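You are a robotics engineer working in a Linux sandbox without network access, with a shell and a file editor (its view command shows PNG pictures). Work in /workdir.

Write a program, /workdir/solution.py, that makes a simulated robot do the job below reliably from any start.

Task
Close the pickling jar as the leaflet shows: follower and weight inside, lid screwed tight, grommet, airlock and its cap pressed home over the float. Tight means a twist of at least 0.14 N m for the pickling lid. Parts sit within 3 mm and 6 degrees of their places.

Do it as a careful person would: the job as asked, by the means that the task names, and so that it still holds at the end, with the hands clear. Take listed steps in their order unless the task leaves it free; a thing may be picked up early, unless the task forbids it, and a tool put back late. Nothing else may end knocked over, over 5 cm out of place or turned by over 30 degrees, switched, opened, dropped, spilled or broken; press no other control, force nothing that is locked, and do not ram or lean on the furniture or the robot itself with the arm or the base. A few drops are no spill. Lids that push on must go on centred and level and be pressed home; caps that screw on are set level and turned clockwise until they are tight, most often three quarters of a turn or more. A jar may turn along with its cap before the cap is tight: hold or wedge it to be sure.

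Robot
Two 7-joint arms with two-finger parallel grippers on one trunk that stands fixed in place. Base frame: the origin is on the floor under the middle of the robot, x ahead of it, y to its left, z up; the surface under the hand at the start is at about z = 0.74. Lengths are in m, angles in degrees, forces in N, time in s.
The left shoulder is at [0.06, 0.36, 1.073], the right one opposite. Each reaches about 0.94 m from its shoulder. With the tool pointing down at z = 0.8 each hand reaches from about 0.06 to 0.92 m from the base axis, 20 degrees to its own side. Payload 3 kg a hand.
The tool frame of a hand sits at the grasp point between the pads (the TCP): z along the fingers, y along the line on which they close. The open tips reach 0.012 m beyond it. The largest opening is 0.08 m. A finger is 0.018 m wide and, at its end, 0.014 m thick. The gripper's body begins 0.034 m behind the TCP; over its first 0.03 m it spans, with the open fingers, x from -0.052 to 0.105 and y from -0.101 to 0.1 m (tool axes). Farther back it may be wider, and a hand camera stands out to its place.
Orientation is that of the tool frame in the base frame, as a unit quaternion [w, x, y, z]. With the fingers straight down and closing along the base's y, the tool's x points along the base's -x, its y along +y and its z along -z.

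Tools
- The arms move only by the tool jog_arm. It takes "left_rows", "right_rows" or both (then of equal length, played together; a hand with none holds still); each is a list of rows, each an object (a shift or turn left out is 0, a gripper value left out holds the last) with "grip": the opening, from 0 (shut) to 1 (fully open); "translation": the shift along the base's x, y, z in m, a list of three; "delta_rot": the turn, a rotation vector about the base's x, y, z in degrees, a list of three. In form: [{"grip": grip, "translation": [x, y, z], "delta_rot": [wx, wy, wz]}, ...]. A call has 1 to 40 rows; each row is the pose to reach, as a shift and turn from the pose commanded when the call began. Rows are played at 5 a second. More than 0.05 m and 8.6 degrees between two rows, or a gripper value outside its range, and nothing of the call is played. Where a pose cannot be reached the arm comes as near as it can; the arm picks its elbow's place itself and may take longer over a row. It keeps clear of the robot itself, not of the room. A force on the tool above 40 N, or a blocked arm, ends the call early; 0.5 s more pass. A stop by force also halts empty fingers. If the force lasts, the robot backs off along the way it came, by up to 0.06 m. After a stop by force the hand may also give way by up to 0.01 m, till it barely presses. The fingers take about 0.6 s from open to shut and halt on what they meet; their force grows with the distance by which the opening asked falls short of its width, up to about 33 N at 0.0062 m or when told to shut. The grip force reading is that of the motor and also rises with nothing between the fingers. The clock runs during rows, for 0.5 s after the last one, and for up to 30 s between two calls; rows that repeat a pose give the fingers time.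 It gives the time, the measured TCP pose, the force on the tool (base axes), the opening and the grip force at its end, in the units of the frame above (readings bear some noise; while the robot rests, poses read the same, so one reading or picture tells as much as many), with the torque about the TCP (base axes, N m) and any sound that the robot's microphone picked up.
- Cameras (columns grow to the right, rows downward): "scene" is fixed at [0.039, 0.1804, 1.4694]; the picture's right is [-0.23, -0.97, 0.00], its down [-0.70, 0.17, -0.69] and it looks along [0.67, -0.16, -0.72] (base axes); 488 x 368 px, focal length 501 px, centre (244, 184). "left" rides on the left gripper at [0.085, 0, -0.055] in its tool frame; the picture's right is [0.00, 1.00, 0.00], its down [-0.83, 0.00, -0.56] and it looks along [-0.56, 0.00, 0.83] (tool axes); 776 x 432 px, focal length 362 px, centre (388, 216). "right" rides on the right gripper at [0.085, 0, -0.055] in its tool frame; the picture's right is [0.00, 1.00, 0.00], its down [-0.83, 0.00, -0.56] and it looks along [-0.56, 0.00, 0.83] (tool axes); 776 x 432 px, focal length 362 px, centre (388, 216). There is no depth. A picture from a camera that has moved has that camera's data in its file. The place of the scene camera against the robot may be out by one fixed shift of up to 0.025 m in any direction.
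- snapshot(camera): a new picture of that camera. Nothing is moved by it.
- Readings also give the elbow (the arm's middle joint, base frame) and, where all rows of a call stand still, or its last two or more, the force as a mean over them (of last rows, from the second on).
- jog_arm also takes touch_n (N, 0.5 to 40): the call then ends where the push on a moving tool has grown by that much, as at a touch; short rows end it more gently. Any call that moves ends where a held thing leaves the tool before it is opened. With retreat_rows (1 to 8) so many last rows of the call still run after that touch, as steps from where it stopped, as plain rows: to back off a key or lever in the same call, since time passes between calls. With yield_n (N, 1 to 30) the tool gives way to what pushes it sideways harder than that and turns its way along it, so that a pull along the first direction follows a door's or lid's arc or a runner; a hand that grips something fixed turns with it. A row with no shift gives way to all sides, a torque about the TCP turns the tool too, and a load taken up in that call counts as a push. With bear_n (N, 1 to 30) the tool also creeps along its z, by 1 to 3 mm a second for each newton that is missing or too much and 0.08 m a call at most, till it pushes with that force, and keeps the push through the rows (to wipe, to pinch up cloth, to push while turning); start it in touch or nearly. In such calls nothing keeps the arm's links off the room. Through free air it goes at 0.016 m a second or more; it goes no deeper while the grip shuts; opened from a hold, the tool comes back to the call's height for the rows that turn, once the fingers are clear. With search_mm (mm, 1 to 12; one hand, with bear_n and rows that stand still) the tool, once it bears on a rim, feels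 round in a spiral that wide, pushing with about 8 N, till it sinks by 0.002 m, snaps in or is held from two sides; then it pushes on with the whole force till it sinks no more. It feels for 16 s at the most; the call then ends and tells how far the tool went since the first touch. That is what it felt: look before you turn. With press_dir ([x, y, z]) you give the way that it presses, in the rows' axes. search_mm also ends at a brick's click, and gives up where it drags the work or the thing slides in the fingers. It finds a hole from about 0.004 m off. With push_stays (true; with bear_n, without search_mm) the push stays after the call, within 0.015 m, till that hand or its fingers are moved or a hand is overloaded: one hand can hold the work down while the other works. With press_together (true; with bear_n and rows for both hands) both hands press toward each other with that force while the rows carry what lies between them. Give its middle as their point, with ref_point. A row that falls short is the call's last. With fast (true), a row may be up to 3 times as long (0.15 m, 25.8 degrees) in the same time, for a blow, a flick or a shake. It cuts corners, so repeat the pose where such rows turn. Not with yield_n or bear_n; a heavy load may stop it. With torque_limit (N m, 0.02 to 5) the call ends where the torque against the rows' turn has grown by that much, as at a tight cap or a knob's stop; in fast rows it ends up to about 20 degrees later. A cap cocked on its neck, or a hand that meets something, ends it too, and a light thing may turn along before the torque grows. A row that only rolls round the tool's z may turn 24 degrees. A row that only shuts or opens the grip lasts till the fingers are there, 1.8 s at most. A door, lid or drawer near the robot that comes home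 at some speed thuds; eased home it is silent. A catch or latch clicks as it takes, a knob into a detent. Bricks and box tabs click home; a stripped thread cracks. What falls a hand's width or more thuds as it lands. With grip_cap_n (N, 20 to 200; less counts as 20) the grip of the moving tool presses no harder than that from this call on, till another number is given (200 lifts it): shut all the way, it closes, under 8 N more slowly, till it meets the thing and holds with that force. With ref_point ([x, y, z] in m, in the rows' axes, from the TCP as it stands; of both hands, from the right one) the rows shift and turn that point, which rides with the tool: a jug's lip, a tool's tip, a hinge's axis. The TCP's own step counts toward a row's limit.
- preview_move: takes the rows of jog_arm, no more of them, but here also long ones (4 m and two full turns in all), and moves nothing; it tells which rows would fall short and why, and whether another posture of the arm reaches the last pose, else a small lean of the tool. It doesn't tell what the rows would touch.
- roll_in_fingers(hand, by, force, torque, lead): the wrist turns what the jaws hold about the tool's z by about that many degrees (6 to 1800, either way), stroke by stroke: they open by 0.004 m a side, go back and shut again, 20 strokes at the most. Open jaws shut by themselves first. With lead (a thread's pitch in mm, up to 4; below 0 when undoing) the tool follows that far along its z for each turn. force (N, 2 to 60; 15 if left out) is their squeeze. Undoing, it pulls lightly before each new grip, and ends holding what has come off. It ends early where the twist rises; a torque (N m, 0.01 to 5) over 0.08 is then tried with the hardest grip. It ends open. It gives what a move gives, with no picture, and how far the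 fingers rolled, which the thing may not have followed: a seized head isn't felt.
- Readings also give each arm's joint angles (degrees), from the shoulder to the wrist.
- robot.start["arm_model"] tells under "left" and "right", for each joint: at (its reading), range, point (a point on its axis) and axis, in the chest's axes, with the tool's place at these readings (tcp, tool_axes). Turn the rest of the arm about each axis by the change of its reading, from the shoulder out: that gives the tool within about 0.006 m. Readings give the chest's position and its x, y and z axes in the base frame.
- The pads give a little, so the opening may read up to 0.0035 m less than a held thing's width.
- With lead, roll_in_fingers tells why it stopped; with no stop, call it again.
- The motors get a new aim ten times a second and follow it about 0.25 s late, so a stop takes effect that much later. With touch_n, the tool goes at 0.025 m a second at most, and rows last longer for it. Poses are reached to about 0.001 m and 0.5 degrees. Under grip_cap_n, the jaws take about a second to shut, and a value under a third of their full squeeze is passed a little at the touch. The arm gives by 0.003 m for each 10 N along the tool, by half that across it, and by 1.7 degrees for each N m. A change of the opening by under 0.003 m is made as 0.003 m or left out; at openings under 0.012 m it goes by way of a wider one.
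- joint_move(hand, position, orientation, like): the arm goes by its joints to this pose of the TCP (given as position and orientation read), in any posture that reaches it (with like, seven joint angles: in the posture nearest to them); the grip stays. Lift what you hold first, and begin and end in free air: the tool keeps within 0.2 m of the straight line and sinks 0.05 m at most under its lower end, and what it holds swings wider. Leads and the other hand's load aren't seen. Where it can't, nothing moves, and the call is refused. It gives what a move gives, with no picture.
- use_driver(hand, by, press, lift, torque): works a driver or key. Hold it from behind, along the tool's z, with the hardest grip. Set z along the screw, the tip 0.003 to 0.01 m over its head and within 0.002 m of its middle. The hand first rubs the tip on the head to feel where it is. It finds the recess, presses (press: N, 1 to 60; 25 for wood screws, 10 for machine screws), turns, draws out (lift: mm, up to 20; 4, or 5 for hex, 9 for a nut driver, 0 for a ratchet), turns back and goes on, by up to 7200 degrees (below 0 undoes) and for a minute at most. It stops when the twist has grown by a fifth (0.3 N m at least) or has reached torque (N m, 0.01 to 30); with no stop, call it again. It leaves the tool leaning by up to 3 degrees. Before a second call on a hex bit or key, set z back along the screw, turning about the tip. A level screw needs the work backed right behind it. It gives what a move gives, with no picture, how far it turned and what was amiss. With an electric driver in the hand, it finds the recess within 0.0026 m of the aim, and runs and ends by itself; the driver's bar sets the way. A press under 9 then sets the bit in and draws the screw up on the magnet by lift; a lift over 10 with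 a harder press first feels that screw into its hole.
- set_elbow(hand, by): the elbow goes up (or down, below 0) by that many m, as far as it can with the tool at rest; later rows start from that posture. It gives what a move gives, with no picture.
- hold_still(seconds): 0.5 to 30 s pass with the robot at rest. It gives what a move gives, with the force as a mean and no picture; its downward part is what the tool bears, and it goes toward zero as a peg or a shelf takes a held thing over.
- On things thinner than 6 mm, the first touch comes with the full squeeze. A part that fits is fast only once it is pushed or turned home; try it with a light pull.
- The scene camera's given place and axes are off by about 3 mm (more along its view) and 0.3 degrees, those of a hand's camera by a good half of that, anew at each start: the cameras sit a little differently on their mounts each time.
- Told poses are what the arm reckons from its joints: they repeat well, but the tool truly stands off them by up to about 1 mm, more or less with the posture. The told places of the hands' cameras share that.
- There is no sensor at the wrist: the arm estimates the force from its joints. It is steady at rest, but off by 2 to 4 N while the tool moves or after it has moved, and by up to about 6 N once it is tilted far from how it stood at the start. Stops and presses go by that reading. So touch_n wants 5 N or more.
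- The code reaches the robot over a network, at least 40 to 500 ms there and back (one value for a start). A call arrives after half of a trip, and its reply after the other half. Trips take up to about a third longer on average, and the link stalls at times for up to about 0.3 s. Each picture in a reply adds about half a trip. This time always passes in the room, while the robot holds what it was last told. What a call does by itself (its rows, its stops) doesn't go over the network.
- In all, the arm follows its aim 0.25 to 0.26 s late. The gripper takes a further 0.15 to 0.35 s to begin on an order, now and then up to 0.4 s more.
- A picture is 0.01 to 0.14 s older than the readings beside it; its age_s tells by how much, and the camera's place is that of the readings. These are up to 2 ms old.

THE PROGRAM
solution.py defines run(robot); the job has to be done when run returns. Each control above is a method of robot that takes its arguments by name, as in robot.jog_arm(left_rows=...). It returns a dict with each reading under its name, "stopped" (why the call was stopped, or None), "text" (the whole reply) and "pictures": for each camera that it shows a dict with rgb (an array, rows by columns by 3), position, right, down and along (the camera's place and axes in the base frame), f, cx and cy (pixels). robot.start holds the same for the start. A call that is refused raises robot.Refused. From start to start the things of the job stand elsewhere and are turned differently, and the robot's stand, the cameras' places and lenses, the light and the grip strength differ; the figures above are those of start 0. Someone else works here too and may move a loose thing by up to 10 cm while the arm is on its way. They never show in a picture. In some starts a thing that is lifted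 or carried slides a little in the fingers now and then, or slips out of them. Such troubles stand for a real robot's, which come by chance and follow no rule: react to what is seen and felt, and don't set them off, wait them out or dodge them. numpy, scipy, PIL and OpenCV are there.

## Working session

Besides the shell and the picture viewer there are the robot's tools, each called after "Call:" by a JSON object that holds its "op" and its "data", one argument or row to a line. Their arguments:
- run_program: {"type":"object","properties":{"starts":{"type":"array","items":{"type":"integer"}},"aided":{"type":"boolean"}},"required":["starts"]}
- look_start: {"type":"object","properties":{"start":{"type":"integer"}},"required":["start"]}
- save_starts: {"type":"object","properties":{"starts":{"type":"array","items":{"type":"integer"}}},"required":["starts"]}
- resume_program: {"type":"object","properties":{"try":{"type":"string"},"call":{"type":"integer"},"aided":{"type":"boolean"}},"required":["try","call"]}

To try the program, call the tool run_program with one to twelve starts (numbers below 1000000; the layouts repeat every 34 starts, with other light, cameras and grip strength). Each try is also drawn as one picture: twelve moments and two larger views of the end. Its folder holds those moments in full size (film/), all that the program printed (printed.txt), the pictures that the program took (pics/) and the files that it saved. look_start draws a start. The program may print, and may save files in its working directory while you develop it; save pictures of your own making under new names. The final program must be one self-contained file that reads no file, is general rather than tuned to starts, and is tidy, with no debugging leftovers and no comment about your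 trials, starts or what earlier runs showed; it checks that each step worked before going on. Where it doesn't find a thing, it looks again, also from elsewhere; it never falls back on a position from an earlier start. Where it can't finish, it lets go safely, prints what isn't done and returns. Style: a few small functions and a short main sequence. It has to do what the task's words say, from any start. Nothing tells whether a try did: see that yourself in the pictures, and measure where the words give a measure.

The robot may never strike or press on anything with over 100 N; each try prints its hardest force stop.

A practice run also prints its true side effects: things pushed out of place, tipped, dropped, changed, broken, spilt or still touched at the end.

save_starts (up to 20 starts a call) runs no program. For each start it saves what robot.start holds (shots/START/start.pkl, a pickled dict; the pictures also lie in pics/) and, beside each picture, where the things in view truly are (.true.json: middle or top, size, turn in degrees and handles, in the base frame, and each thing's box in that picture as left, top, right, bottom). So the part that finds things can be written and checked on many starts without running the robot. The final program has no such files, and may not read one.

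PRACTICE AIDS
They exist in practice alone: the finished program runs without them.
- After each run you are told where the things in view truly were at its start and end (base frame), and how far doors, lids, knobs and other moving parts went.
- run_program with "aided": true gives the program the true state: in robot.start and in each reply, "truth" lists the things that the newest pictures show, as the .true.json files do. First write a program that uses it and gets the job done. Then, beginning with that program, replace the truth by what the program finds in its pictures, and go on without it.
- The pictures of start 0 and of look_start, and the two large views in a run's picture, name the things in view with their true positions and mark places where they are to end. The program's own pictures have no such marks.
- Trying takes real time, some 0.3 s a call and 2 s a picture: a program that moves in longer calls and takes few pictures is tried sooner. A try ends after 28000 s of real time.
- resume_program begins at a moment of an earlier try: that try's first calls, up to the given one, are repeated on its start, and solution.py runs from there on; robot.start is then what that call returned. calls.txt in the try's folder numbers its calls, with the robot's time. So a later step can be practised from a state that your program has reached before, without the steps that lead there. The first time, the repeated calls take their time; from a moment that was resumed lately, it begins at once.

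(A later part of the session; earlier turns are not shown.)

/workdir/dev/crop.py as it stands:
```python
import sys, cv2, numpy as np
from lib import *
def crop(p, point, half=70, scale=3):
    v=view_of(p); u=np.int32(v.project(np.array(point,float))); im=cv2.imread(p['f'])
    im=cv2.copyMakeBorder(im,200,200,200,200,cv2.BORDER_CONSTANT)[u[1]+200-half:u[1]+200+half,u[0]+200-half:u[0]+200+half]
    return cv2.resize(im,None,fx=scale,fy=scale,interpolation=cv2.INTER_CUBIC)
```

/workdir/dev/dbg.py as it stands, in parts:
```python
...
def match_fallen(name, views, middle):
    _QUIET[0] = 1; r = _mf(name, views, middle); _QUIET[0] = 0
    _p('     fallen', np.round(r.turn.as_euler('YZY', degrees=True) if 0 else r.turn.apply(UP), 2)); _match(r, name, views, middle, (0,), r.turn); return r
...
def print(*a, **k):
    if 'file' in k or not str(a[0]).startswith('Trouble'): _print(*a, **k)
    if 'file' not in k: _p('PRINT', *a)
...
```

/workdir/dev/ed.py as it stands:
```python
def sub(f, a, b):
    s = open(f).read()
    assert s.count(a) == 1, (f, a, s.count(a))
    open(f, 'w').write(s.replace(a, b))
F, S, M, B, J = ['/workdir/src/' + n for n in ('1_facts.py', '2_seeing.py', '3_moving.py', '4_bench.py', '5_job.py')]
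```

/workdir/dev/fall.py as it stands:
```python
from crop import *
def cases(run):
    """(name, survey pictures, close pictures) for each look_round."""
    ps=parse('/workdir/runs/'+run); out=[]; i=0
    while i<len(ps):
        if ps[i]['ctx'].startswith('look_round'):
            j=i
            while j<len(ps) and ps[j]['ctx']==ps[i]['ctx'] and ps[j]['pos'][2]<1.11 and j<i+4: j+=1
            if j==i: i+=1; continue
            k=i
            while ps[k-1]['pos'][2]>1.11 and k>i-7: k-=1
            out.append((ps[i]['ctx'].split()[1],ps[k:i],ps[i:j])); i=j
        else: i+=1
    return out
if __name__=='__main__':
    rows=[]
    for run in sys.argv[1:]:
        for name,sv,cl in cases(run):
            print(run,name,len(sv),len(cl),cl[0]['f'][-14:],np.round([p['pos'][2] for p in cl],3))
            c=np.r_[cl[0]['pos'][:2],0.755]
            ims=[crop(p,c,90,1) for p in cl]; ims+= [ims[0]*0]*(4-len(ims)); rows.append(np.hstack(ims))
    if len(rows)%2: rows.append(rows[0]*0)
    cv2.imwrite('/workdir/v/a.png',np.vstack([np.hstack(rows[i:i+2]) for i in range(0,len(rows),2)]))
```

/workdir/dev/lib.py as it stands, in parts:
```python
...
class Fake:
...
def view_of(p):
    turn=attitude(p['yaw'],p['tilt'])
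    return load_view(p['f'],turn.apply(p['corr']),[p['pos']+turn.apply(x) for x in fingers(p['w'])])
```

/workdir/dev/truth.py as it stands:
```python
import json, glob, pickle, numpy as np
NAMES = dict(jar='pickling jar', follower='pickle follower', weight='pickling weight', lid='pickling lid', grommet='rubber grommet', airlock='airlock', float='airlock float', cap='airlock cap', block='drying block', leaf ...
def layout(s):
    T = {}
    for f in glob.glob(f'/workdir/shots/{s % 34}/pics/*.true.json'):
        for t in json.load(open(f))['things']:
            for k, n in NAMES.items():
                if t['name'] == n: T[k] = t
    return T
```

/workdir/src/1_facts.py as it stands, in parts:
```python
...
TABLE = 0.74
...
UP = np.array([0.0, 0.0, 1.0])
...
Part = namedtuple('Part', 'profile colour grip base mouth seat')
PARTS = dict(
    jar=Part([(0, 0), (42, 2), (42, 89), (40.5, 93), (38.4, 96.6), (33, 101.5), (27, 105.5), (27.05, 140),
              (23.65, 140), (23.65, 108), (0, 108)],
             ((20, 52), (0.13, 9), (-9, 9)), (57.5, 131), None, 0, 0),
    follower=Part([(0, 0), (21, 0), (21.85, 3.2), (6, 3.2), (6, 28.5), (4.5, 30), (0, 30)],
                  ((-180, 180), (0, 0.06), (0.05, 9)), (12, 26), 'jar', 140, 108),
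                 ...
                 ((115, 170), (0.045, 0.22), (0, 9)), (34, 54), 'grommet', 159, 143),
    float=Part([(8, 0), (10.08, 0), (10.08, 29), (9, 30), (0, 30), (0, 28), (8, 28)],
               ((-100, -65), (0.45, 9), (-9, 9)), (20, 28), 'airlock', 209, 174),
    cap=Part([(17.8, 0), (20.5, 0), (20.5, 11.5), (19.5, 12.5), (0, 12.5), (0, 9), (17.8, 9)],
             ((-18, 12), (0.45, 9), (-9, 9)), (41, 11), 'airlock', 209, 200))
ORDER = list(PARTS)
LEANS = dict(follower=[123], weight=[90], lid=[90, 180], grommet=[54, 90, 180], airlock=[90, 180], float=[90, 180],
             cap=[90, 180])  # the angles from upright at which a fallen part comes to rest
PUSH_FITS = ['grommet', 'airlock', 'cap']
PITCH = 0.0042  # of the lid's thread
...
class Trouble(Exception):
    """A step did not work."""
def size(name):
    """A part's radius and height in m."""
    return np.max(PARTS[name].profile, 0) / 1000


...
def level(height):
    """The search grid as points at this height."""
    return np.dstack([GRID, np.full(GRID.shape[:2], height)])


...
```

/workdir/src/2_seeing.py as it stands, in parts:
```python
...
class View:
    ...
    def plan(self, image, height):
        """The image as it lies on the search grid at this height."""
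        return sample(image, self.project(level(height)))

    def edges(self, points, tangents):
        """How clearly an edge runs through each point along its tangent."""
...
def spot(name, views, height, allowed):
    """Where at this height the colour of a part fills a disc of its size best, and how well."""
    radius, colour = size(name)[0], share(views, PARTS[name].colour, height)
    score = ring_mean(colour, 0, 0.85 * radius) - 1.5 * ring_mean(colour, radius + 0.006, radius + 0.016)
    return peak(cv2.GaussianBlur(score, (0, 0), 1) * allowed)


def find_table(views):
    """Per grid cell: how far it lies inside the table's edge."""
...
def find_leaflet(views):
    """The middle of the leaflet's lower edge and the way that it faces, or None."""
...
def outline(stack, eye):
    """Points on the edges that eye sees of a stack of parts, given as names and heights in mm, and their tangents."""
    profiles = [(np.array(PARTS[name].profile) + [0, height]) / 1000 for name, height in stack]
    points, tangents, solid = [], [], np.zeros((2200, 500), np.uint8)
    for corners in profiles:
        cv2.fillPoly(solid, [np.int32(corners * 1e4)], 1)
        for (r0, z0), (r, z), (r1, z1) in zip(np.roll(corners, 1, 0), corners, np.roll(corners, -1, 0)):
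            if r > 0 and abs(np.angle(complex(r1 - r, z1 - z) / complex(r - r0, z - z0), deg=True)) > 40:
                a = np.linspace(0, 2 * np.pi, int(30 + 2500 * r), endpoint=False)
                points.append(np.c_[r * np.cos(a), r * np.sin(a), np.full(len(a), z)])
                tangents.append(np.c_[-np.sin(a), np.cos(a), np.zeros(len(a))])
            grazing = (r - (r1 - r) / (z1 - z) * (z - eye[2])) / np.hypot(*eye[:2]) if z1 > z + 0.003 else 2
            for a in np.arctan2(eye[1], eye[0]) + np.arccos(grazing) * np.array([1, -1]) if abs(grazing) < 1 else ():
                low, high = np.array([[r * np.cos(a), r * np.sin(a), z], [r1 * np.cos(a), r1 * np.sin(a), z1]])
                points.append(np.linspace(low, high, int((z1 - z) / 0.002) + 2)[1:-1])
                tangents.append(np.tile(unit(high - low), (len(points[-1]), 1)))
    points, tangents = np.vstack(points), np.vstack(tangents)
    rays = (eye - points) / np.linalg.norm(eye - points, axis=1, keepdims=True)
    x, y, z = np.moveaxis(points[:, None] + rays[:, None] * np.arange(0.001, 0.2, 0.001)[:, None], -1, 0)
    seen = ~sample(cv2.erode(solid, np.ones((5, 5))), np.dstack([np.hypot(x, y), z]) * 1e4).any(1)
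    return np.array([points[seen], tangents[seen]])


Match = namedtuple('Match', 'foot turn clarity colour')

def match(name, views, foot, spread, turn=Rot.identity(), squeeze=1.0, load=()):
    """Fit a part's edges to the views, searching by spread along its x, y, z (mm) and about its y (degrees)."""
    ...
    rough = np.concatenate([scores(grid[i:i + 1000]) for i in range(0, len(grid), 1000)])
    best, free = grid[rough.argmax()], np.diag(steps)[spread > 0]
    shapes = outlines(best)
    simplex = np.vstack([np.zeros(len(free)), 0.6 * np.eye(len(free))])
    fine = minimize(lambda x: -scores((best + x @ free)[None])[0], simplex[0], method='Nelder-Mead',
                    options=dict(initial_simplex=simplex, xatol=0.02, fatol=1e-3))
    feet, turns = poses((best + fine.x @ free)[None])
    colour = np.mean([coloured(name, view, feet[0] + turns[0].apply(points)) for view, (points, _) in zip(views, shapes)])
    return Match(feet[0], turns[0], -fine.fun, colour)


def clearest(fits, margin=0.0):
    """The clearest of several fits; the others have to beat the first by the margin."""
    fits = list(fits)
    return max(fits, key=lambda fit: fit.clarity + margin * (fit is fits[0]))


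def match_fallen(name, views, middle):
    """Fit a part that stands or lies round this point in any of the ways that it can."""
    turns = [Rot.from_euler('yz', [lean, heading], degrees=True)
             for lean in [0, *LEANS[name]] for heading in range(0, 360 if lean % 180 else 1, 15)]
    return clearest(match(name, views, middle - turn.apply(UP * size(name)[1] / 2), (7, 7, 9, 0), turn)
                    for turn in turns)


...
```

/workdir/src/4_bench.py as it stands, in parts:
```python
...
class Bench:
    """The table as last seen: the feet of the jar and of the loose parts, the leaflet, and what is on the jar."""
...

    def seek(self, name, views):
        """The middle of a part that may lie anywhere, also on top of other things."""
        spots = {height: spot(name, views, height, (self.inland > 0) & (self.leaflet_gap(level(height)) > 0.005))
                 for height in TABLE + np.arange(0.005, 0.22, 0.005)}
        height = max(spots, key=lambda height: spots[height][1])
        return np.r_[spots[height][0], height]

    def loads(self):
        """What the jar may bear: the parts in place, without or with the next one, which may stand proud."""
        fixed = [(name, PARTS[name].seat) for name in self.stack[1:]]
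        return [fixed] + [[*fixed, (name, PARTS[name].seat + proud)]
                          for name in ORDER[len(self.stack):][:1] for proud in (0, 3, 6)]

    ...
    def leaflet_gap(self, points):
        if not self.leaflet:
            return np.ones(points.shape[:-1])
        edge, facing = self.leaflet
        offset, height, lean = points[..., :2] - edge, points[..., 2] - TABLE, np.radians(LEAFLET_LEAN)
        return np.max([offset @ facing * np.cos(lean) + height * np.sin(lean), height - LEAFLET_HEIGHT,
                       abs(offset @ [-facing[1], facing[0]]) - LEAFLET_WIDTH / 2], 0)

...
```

View /workdir/v/a.png

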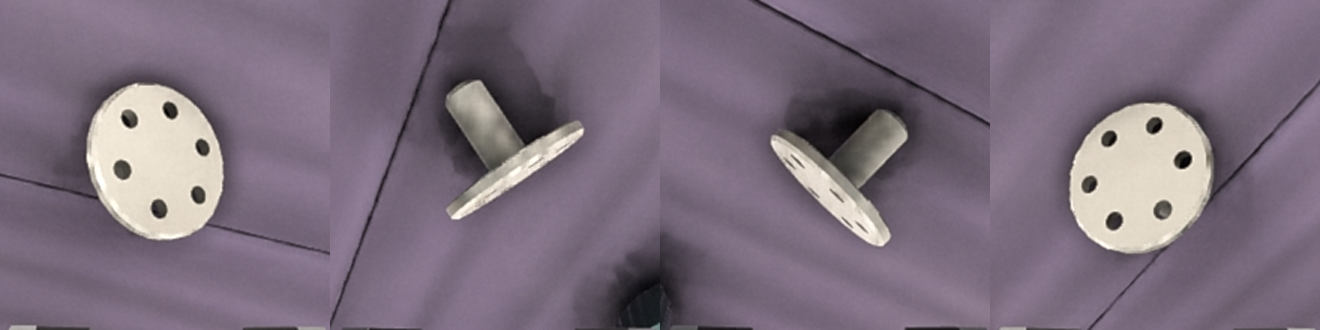

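```bash
cd /workdir/dev && PYTHONPATH=. python3 - <<'P'
from ed import *
sub(F,"cap=Part([(17.8, 0), (20.5, 0), (20.5, 11.5), (19.5, 12.5), (0, 12.5), (0, 9), (17.8, 9)],","cap=Part([(17.8, 0), (20.5, 0), (20.3, 12.2), (0, 12.5), (0, 9), (17.8, 9)],")
sub(F,"float=Part([(8, 0), (10.08, 0), (10.08, 29), (9, 30), (0, 30), (0, 28), (8, 28)],","float=Part([(7.8, 0), (10.08, 0), (9.9, 29.7), (0, 30), (0, 28), (7.8, 28)],")
sub(S,"Match = namedtuple('Match', 'foot turn clarity colour')","Match = namedtuple('Match', 'foot turn clarity colour extent')")
sub(S,"return Match(feet[0], turns[0], -fine.fun, colour)","return Match(feet[0], turns[0], -fine.fun, colour, sum(len(points) for points, _ in shapes))")
sub(S,'''    """Fit a part that stands or lies round this point in any of the ways that it can."""
    turns = [Rot.from_euler('yz', [lean, heading], degrees=True)
             for lean in [0, *LEANS[name]] for heading in range(0, 360 if lean % 180 else 1, 15)]
    return clearest(match(name, views, middle - turn.apply(UP * size(name)[1] / 2), (7, 7, 9, 0), turn)
                    for turn in turns)
''','''    """Of all ways in which a part can stand or lie round this point, the one that explains the most edges."""
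    radii, heights = np.transpose(PARTS[name].profile)
    heart, fits = UP * np.average(heights, weights=radii) / 1000, []
    for lean in [0, *LEANS[name]]:
        for heading in range(0, 360 if lean % 180 else 1, 15):
            turn = Rot.from_euler('yz', [lean, heading], degrees=True)
            spread = (7, 5, 7, 0) if lean % 180 else (5, 5, heights.max() / 2 + 3, 0)
            fits.append(match(name, views, middle - turn.apply(heart), spread, turn))
    chance = 0.45 * clearest(fits).clarity
    return max(fits, key=lambda fit: (fit.clarity - chance) * fit.extent)
''')
sub(B,'''    def seek(self, name, views):
        """The middle of a part that may lie anywhere, also on top of other things."""
        spots = {height: spot(name, views, height, (self.inland > 0) & (self.leaflet_gap(level(height)) > 0.005))
                 for height in TABLE + np.arange(0.005, 0.22, 0.005)}
        height = max(spots, key=lambda height: spots[height][1])
        return np.r_[spots[height][0], height]
''','''    def seek(self, name, views):
        """The middle of a part that may lie anywhere, also on top of other things."""
        middle, best = None, 0.1
        for height in TABLE + np.arange(0.005, 0.22, 0.005):
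            in_sight = sum(view.plan(view.open, height) for view in views) > min(len(views) - 0.5, 2.5)
            xy, score = spot(name, views, height, in_sight & (self.leaflet_gap(level(height)) > 0.005))
            if score > best:
                middle, best = np.r_[xy, height], score
        if middle is None:
            raise Trouble(f'the {name} is not to be found')
        return middle
''')
P
cat > t_fall.py <<'P'
from fall import *
import lib
def bench_for(run,sv):
    b=Bench(Fake(0)); views=[view_of(p) for p in sv]; b.inland=find_table(views); b.leaflet=find_leaflet(views); return b,views
_m=lib.match; fits=[]
def m2(*a,**k):
    r=_m(*a,**k); fits.append(r); return r
lib.match=m2
for run in sys.argv[1:]:
    run,*only=run.split(':')
    for i,(name,sv,cl) in enumerate(cases(run)):
        if only and str(i) not in only: continue
        b,views=bench_for(run,sv); a=b.seek(name,views); views=[view_of(p) for p in cl]; c=b.seek(name,views)
        t=time.time(); fits.clear(); r=match_fallen(name,views,c); ch=0.45*clearest(fits).clarity
        print(run,i,name,'far',np.round(a,3),'near',np.round(c,3),'%.0f s'%(time.time()-t))
        seen=[]
        for f in sorted(fits,key=lambda f:-(f.clarity-ch)*f.extent):
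            ax=f.turn.apply(UP)
            if len(seen)<2 and all(ax@s<0.7 for s in seen):
                seen.append(ax); print('     lean %.0f head %.0f clar %.2f col %.2f ev %.0f z %.0f'%(np.degrees(np.arccos(ax[2])),np.degrees(np.arctan2(ax[1],ax[0])),f.clarity,f.colour,(f.clarity-ch)*f.extent,1000*(f.foot[2]-TABLE)),flush=True)
P
export OMP_NUM_THREADS=1; (timeout 500 python3 t_fall.py 041_start7 041_start17:0:1:2 > /tmp/a.txt &  timeout 500 python3 t_fall.py 041_start17:3:4:5:6:7 > /tmp/b.txt; wait); cat /tmp/a.txt /tmp/b.txt
```

```text
041_start7 0 cap far [0.315 0.133 0.75 ] near [0.315 0.133 0.75 ] 14 s
     lean 180 head 0 clar 1.34 col 0.91 ev 645 z 12
     lean 0 head 0 clar 1.49 col 0.90 ev 425 z 0
041_start17 0 float far [ 0.546 -0.047  0.755] near [ 0.546 -0.05   0.755] 13 s
     lean 90 head 60 clar 1.03 col 0.91 ev 287 z 10
     lean 90 head -120 clar 1.09 col 0.91 ev 285 z 11
041_start17 1 float far [ 0.543 -0.053  0.76 ] near [ 0.543 -0.053  0.765] 13 s
     lean 0 head 0 clar 1.56 col 0.81 ev 382 z -0
     lean 180 head 0 clar 1.24 col 0.80 ev 340 z 30
041_start17 2 grommet far [ 0.492 -0.017  0.745] near [ 0.492 -0.017  0.745] 41 s
     lean 180 head 0 clar 1.34 col 0.87 ev 785 z 18
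     lean 0 head 0 clar 1.02 col 0.88 ev 411 z -7
041_start17 3 grommet far [ 0.492 -0.017  0.75 ] near [ 0.489 -0.017  0.75 ] 40 s
     lean 54 head 15 clar 1.22 col 0.87 ev 689 z 5
     lean 0 head 0 clar 0.54 col 0.79 ev -3 z 0
041_start17 4 grommet far [ 0.489 -0.017  0.75 ] near [ 0.489 -0.017  0.755] 42 s
     lean 0 head 0 clar 1.56 col 0.89 ev 849 z 0
     lean 180 head 0 clar 0.77 col 0.88 ev 70 z 25
041_start17 5 follower far [ 0.669 -0.068  0.75 ] near [ 0.663 -0.068  0.755] 15 s
     lean 123 head -120 clar 1.06 col 0.65 ev 370 z 20
     lean 123 head 75 clar 0.34 col 0.58 ev -86 z 16
041_start17 6 airlock far [ 0.321 -0.023  0.77 ] near [ 0.318 -0.026  0.76 ] 22 s
     lean 90 head 45 clar 0.68 col 0.80 ev 322 z 17
     lean 180 head 0 clar 0.30 col 0.80 ev -8 z 51
041_start17 7 airlock far [ 0.363 -0.092  0.805] near [ 0.363 -0.092  0.8  ] 23 s
     lean 180 head 0 clar 1.19 col 0.76 ev 613 z 85
     lean 0 head 0 clar 0.83 col 0.76 ev 399 z 2
```

```bash
cd /workdir/dev && PYTHONPATH=. python3 - <<'P'
from ed import *
sub(F,'''LEANS = dict(follower=[123], weight=[90], lid=[90, 180], grommet=[54, 90, 180], airlock=[90, 180], float=[90, 180],
             cap=[90, 180])  # the angles from upright at which a fallen part comes to rest
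''','''# The angles from upright at which a fallen part comes to rest.
LEANS = dict(follower=[123], weight=[90], lid=[90, 180], grommet=[54, 90, 180], airlock=[90], float=[90, 180],
             cap=[90, 180])
''')
sub(S,'''            if r > 0 and abs(np.angle(complex(r1 - r, z1 - z) / complex(r - r0, z - z0), deg=True)) > 40:
''','''            edge_on = abs(eye[2] - z) < 0.25 * np.hypot(*eye[:2]) and r < 0.95 * corners[:, 0].max()
            if r > 0 and not edge_on and abs(np.angle(complex(r1 - r, z1 - z) / complex(r - r0, z - z0))) > 0.7:
''')
P
export OMP_NUM_THREADS=1; (timeout 500 python3 t_fall.py 041_start7 041_start17:0:1:7 > /tmp/a.txt &  timeout 500 python3 t_fall.py 041_start17:3:5:6 > /tmp/b.txt; wait); cat /tmp/a.txt /tmp/b.txt
```

```text
041_start7 0 cap far [0.315 0.133 0.75 ] near [0.315 0.133 0.75 ] 14 s
     lean 180 head 0 clar 1.34 col 0.91 ev 645 z 12
     lean 0 head 0 clar 1.49 col 0.90 ev 425 z 0
041_start17 0 float far [ 0.546 -0.047  0.755] near [ 0.546 -0.05   0.755] 12 s
     lean 90 head -120 clar 1.09 col 0.91 ev 285 z 11
     lean 90 head 60 clar 1.05 col 0.90 ev 267 z 10
041_start17 1 float far [ 0.543 -0.053  0.76 ] near [ 0.543 -0.053  0.765] 12 s
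     lean 0 head 0 clar 1.56 col 0.81 ev 382 z -0
     lean 180 head 0 clar 1.24 col 0.80 ev 340 z 30
041_start17 7 airlock far [ 0.363 -0.092  0.805] near [ 0.363 -0.092  0.8  ] 20 s
     lean 0 head 0 clar 0.83 col 0.76 ev 611 z 2
     lean 90 head -45 clar 0.27 col 0.48 ev -80 z 53
041_start17 3 grommet far [ 0.492 -0.017  0.75 ] near [ 0.489 -0.017  0.75 ] 33 s
     lean 54 head 15 clar 1.19 col 0.88 ev 572 z 5
     lean 0 head 0 clar 0.54 col 0.79 ev 7 z 0
041_start17 5 follower far [ 0.669 -0.068  0.75 ] near [ 0.663 -0.068  0.755] 16 s
     lean 123 head -120 clar 1.06 col 0.65 ev 340 z 20
     lean 123 head -15 clar 0.32 col 0.57 ev -106 z 16
041_start17 6 airlock far [ 0.321 -0.023  0.77 ] near [ 0.318 -0.026  0.76 ] 19 s
     lean 90 head 45 clar 0.73 col 0.81 ev 317 z 16
     lean 90 head -135 clar 0.32 col 0.76 ev -7 z 16
```

```bash
cd /workdir && ls && wc -l src/* && cat mk.sh && cat src/1_facts.py src/2_seeing.py
```

```text
__pycache__
dev
mk.sh
pics
runs
shots
solution.py
src
src_040
src_old
start0
v
   94 src/1_facts.py
  196 src/2_seeing.py
  191 src/3_moving.py
  220 src/4_bench.py
  339 src/5_job.py
 1040 total
#!/bin/bash
cd /workdir; cat src/[0-9]_*.py > solution.py; [ "$1" = final ] || cat dev/dbg.py >> solution.py; python3 -m py_compile solution.py
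"""Close the pickling jar: follower, weight, lid, grommet, airlock, float and cap, in the leaflet's order."""
import copy
from collections import namedtuple
from functools import cache
from itertools import product

import cv2
import numpy as np
from scipy.optimize import minimize
from scipy.spatial.transform import Rotation as Rot

TABLE = 0.74
TRAVEL = 1.03
UP = np.array([0.0, 0.0, 1.0])

# Every part is a solid of revolution; lengths in this table are in mm.
# profile: its (radius, height) corners. colour: ranges of hue, saturation and brightness against the table.
# grip: its width, and the height at which it is held. base: the part that it is lined up with.
# mouth, seat: the height of its foot over the table as it begins to go in, and when it is in place.
Part = namedtuple('Part', 'profile colour grip base mouth seat')
PARTS = dict(
    jar=Part([(0, 0), (42, 2), (42, 89), (40.5, 93), (38.4, 96.6), (33, 101.5), (27, 105.5), (27.05, 140),
              (23.65, 140), (23.65, 108), (0, 108)],
             ((20, 52), (0.13, 9), (-9, 9)), (57.5, 131), None, 0, 0),
    follower=Part([(0, 0), (21, 0), (21.85, 3.2), (6, 3.2), (6, 28.5), (4.5, 30), (0, 30)],
                  ((-180, 180), (0, 0.06), (0.05, 9)), (12, 26), 'jar', 140, 108),
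    weight=Part([(6.7, 0), (19, 0), (21, 2), (21, 16), (19, 18), (8.7, 18), (6.7, 16)],
                ((172, 195), (0.13, 9), (-9, 9)), (42, 16), 'follower', 140, 111.3),
    lid=Part([(27.5, 0), (30.7, 0), (30, 16.3), (12.2, 16.3), (12, 22.1), (8.7, 22.1), (8, 13), (27.5, 13)],
             ((152, 174), (0.13, 9), (-9, 0.1)), (62, 12), 'jar', 140, 127),
    grommet=Part([(4.5, 0), (7, 0), (8, 1), (8, 8), (13.05, 8), (13.05, 17), (12, 18), (6, 18), (4.5, 16.5)],
                 ((-52, -22), (0.42, 9), (-9, 9)), (26, 16), 'lid', 149, 141),
    airlock=Part([(0, 0), (4.5, 0), (4.5, 16.2), (17, 16.2), (17, 66), (14.5, 66), (14.5, 19), (4, 19), (4, 57),
                  (3, 58), (0, 58)],
                 ((115, 170), (0.045, 0.22), (0, 9)), (34, 54), 'grommet', 159, 143),
    float=Part([(7.8, 0), (10.08, 0), (9.9, 29.7), (0, 30), (0, 28), (7.8, 28)],
               ((-100, -65), (0.45, 9), (-9, 9)), (20, 28), 'airlock', 209, 174),
    cap=Part([(17.8, 0), (20.5, 0), (20.3, 12.2), (0, 12.5), (0, 9), (17.8, 9)],
             ((-18, 12), (0.45, 9), (-9, 9)), (41, 11), 'airlock', 209, 200))
ORDER = list(PARTS)
# The angles from upright at which a fallen part comes to rest.
LEANS = dict(follower=[123], weight=[90], lid=[90, 180], grommet=[54, 90, 180], airlock=[90], float=[90, 180],
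             cap=[90, 180])
PUSH_FITS = ['grommet', 'airlock', 'cap']
PITCH = 0.0042  # of the lid's thread
RIM = 2 / 3  # a part with more than this share of its way still to go stands on the rim
BLOCK_RADIUS, BLOCK_HEIGHT, BLOCK_FLOOR = 0.043, 0.02, 0.004  # the block that the airlock stands in
LEAFLET_WIDTH, LEAFLET_HEIGHT, LEAFLET_LEAN = 0.42, 0.265, 30
TABLE_COLOUR = ((55, 85), (0.17, 0.34), (-9, 9))
PAPER_COLOUR = ((-180, 180), (0, 0.08), (-0.1, 9))

# The stretch of table that is searched, as a grid of cells.
CELL = 0.003
GRID = np.stack(np.meshgrid(np.arange(0.18, 1.06, CELL), np.arange(-0.5, 0.5, CELL), indexing='ij'), -1)


class Trouble(Exception):
    """A step did not work."""


def size(name):
    """A part's radius and height in m."""
    return np.max(PARTS[name].profile, 0) / 1000


def underside(name, lean):
    """How far a part reaches below its foot when it leans by this angle."""
    return np.max(np.array(PARTS[name].profile) @ [abs(np.sin(np.radians(lean))), -np.cos(np.radians(lean))]) / 1000


def entry(name):
    """How far a part goes in, from the mouth to its seat."""
    return (PARTS[name].mouth - PARTS[name].seat) / 1000


def resting(name, xy):
    """The foot of a loose thing at this place on the table."""
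    return np.array([*xy[:2], TABLE + (BLOCK_FLOOR if name == 'airlock' else 0)])


def level(height):
    """The search grid as points at this height."""
    return np.dstack([GRID, np.full(GRID.shape[:2], height)])


def apart(a, b):
    """The distance between places, seen from above."""
    return np.linalg.norm(a[..., :2] - b[..., :2], axis=-1)


def unit(vector):
    return vector / np.linalg.norm(vector)


# ---------------------------------------------------------------- seeing

def sample(image, pixels):
    """The image's values at an array of (column, row) places; zero outside it."""
    flat = np.float32(pixels).reshape(-1, pixels.shape[-2], 2)
    return cv2.remap(image, flat, None, cv2.INTER_LINEAR).reshape(*pixels.shape[:-1], *image.shape[2:])


class View:
    """A hand camera's picture, with its colours and edges."""

    def __init__(self, picture, correction, hidden):
        self.eye = np.array(picture['position'], float) + correction
        self.axes = np.array([picture[key] for key in ('right', 'down', 'along')], float).T
        self.focal, self.centre = picture['f'], np.array([picture['cx'], picture['cy']]) - 0.5
        rgb = cv2.GaussianBlur(np.float32(picture['rgb']), (0, 0), 0.7)
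        lab = cv2.cvtColor(rgb / 255, cv2.COLOR_RGB2Lab)
        gx, gy = (cv2.Scharr(lab, -1, dx, 1 - dx, scale=1 / 32) for dx in (1, 0))
        self.gradients = np.dstack([(gx * gx).sum(2), (gx * gy).sum(2), (gy * gy).sum(2)])
        # The purple table serves as the reference for white balance and brightness.
        r, g, b = np.moveaxis(np.log(rgb + 8), -1, 0)
        tones = np.dstack([r - g, b - g, (r + g + b) / 3])
        purple = r + b - 2 * g > 0.17
        table = np.median(tones[purple], 0) if purple.mean() > 0.03 else np.array([0.1, 0.21, 4.8])
        u, v, self.light = np.moveaxis(tones - table + [0.09, 0.23, 0], -1, 0)
        self.hue, self.saturation = np.degrees(np.arctan2(v, u)), np.hypot(u, v)
        self.open = np.ones(g.shape, np.float32)
        for points in hidden:
            cv2.fillConvexPoly(self.open, self.hull(points), 0)

    def project(self, points):
        local = (points - self.eye) @ self.axes
        return self.centre + self.focal * local[..., :2] / np.maximum(local[..., 2:], 1e-3)

    def hull(self, points):
        return cv2.convexHull(np.int32(self.project(points).round()))

    def mask(self, colour):
        (h0, h1), (s0, s1), (l0, l1) = colour
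        return self.open * (((self.hue - h0) % 360 <= h1 - h0) & (s0 <= self.saturation) & (self.saturation <= s1)
                            & (l0 <= self.light) & (self.light <= l1))

    def plan(self, image, height):
        """The image as it lies on the search grid at this height."""
        return sample(image, self.project(level(height)))

    def edges(self, points, tangents):
        """How clearly an edge runs through each point along its tangent."""
        at = self.project(points)
        way = self.project(points + 1e-4 * tangents) - at
        u, v = np.moveaxis(way / (np.linalg.norm(way, axis=-1, keepdims=True) + 1e-9), -1, 0)
        xx, xy, yy = np.moveaxis(sample(self.gradients, at), -1, 0)
        across = np.maximum(v * v * xx - 2 * u * v * xy + u * u * yy, 0)
        return np.log1p(across / (1 + 4 * np.maximum(xx + yy - across, 0))) / 2


def share(views, colour, height):
    """Per grid cell at this height: the share of the views that show this colour there."""
    seen = sum(view.plan(view.open, height) for view in views)
    return sum(view.plan(view.mask(colour), height) for view in views) / np.maximum(seen, 1)


def peak(score):
    return GRID[np.unravel_index(score.argmax(), score.shape)], score.max()


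def zone_mean(image, zone):
    return cv2.filter2D(image, -1, np.float32(zone) / zone.sum(), borderType=cv2.BORDER_CONSTANT)


def ring_mean(image, inner, outer):
    k = np.arange(-int(outer / CELL) - 1, int(outer / CELL) + 2) * CELL
    radius = np.hypot(k, k[:, None])
    return zone_mean(image, (inner <= radius) & (radius <= outer))


def spot(name, views, height, allowed):
    """Where at this height the colour of a part fills a disc of its size best, and how well."""
    radius, colour = size(name)[0], share(views, PARTS[name].colour, height)
    score = ring_mean(colour, 0, 0.85 * radius) - 1.5 * ring_mean(colour, radius + 0.006, radius + 0.016)
    return peak(cv2.GaussianBlur(score, (0, 0), 1) * allowed)


def find_table(views):
    """Per grid cell: how far it lies inside the table's edge."""
    bare = cv2.erode(np.uint8(share(views, TABLE_COLOUR, TABLE) > 0.5), np.ones((5, 5)))
    patches, _ = cv2.findContours(bare, cv2.RETR_EXTERNAL, cv2.CHAIN_APPROX_SIMPLE)
    if not patches:
        raise Trouble('the table is not to be seen')
    top = cv2.fillConvexPoly(np.zeros_like(bare), cv2.convexHull(max(patches, key=cv2.contourArea)), 1)
    return cv2.distanceTransform(np.pad(top, 1), cv2.DIST_L2, 3)[1:-1, 1:-1] * CELL


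def find_leaflet(views):
    """The middle of the leaflet's lower edge and the way that it faces, or None."""
    paper, table = share(views, PAPER_COLOUR, TABLE), share(views, TABLE_COLOUR, TABLE)
    k = np.arange(-85, 86) * CELL
    leaflet, best = None, 0.3
    for angle in np.radians(np.arange(0, 360, 2)):
        ahead = k[:, None] * np.cos(angle) + k * np.sin(angle)
        aside = abs(k[:, None] * np.sin(angle) - k * np.cos(angle)) - LEAFLET_WIDTH / 2
        strip = abs(ahead + 0.012) < 0.012
        zones = (paper, strip & (aside < 0)), (table, (abs(ahead - 0.012) < 0.012) & (aside < 0)), \
            (table + 0.2, strip & (abs(aside - 0.015) < 0.015))
        score = np.prod([zone_mean(image, zone) for image, zone in zones], 0)
        if score.max() > best:
            edge, best = peak(score)
            leaflet = edge, np.array([np.cos(angle), np.sin(angle)])
    return leaflet


def outline(stack, eye):
    """Points on the edges that eye sees of a stack of parts, given as names and heights in mm, and their tangents."""
    profiles = [(np.array(PARTS[name].profile) + [0, height]) / 1000 for name, height in stack]
    points, tangents, solid = [], [], np.zeros((2200, 500), np.uint8)
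    for corners in profiles:
        cv2.fillPoly(solid, [np.int32(corners * 1e4)], 1)
        for (r0, z0), (r, z), (r1, z1) in zip(np.roll(corners, 1, 0), corners, np.roll(corners, -1, 0)):
            edge_on = abs(eye[2] - z) < 0.25 * np.hypot(*eye[:2]) and r < 0.95 * corners[:, 0].max()
            if r > 0 and not edge_on and abs(np.angle(complex(r1 - r, z1 - z) / complex(r - r0, z - z0))) > 0.7:
                a = np.linspace(0, 2 * np.pi, int(30 + 2500 * r), endpoint=False)
                points.append(np.c_[r * np.cos(a), r * np.sin(a), np.full(len(a), z)])
                tangents.append(np.c_[-np.sin(a), np.cos(a), np.zeros(len(a))])
            grazing = (r - (r1 - r) / (z1 - z) * (z - eye[2])) / np.hypot(*eye[:2]) if z1 > z + 0.003 else 2
            for a in np.arctan2(eye[1], eye[0]) + np.arccos(grazing) * np.array([1, -1]) if abs(grazing) < 1 else ():
                low, high = np.array([[r * np.cos(a), r * np.sin(a), z], [r1 * np.cos(a), r1 * np.sin(a), z1]])
                points.append(np.linspace(low, high, int((z1 - z) / 0.002) + 2)[1:-1])
                tangents.append(np.tile(unit(high - low), (len(points[-1]), 1)))
    points, tangents = np.vstack(points), np.vstack(tangents)
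    rays = (eye - points) / np.linalg.norm(eye - points, axis=1, keepdims=True)
    x, y, z = np.moveaxis(points[:, None] + rays[:, None] * np.arange(0.001, 0.2, 0.001)[:, None], -1, 0)
    seen = ~sample(cv2.erode(solid, np.ones((5, 5))), np.dstack([np.hypot(x, y), z]) * 1e4).any(1)
    return np.array([points[seen], tangents[seen]])


Match = namedtuple('Match', 'foot turn clarity colour extent')


def match(name, views, foot, spread, turn=Rot.identity(), squeeze=1.0, load=()):
    """Fit a part's edges to the views, searching by spread along its x, y, z (mm) and about its y (degrees)."""
    spread, pivot = np.array(spread, float), UP * PARTS[name].grip[1] / 1000
    pixel = 1000 * min(np.linalg.norm(view.eye - foot - pivot) / view.focal for view in views)
    steps, oval = np.array([1.5 * pixel, 1.5 * pixel, 2.5 * pixel, 3]), np.array([squeeze ** -0.3, squeeze, 1])

    def poses(shifts):
        turns = turn * Rot.from_euler('y', shifts[:, 3:], degrees=True)
        return foot + turn.apply(shifts[:, :3] / 1000 + pivot) - turns.apply(pivot), turns

    def outlines(shift):
        feet, turns = poses(shift[None])
        return [oval * outline([(name, 0), *load], turns[0].inv().apply(view.eye - feet[0]) / oval) for view in views]

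    def scores(shifts):
        feet, turns = poses(shifts)
        axes = turns.inv().as_matrix()
        return np.mean([view.edges(feet[:, None] + points @ axes, tangents @ axes).mean(1)
                        for view, (points, tangents) in zip(views, shapes)], 0)

    shapes = outlines(np.zeros(4))
    grid = np.stack(np.meshgrid(*[np.arange(-n, n + 1) for n in spread // steps]), -1).reshape(-1, 4) * steps
    rough = np.concatenate([scores(grid[i:i + 1000]) for i in range(0, len(grid), 1000)])
    best, free = grid[rough.argmax()], np.diag(steps)[spread > 0]
    shapes = outlines(best)
    simplex = np.vstack([np.zeros(len(free)), 0.6 * np.eye(len(free))])
    fine = minimize(lambda x: -scores((best + x @ free)[None])[0], simplex[0], method='Nelder-Mead',
                    options=dict(initial_simplex=simplex, xatol=0.02, fatol=1e-3))
    feet, turns = poses((best + fine.x @ free)[None])
    colour = np.mean([coloured(name, view, feet[0] + turns[0].apply(points)) for view, (points, _) in zip(views, shapes)])
    return Match(feet[0], turns[0], -fine.fun, colour, sum(len(points) for points, _ in shapes))


def clearest(fits, margin=0.0):
    """The clearest of several fits; the others have to beat the first by the margin."""
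    fits = list(fits)
    return max(fits, key=lambda fit: fit.clarity + margin * (fit is fits[0]))


def match_fallen(name, views, middle):
    """Of all ways in which a part can stand or lie round this point, the one that explains the most edges."""
    radii, heights = np.transpose(PARTS[name].profile)
    heart, fits = UP * np.average(heights, weights=radii) / 1000, []
    for lean in [0, *LEANS[name]]:
        for heading in range(0, 360 if lean % 180 else 1, 15):
            turn = Rot.from_euler('yz', [lean, heading], degrees=True)
            spread = (7, 5, 7, 0) if lean % 180 else (5, 5, heights.max() / 2 + 3, 0)
            fits.append(match(name, views, middle - turn.apply(heart), spread, turn))
    chance = 0.45 * clearest(fits).clarity
    return max(fits, key=lambda fit: (fit.clarity - chance) * fit.extent)


def coloured(name, view, points):
    """The share of the picture round these points that has the part's colour."""
    inside = cv2.fillConvexPoly(np.zeros_like(view.open), view.hull(points), 1)
    return (inside * view.mask(PARTS[name].colour)).sum() / max((inside * view.open).sum(), 1)
```

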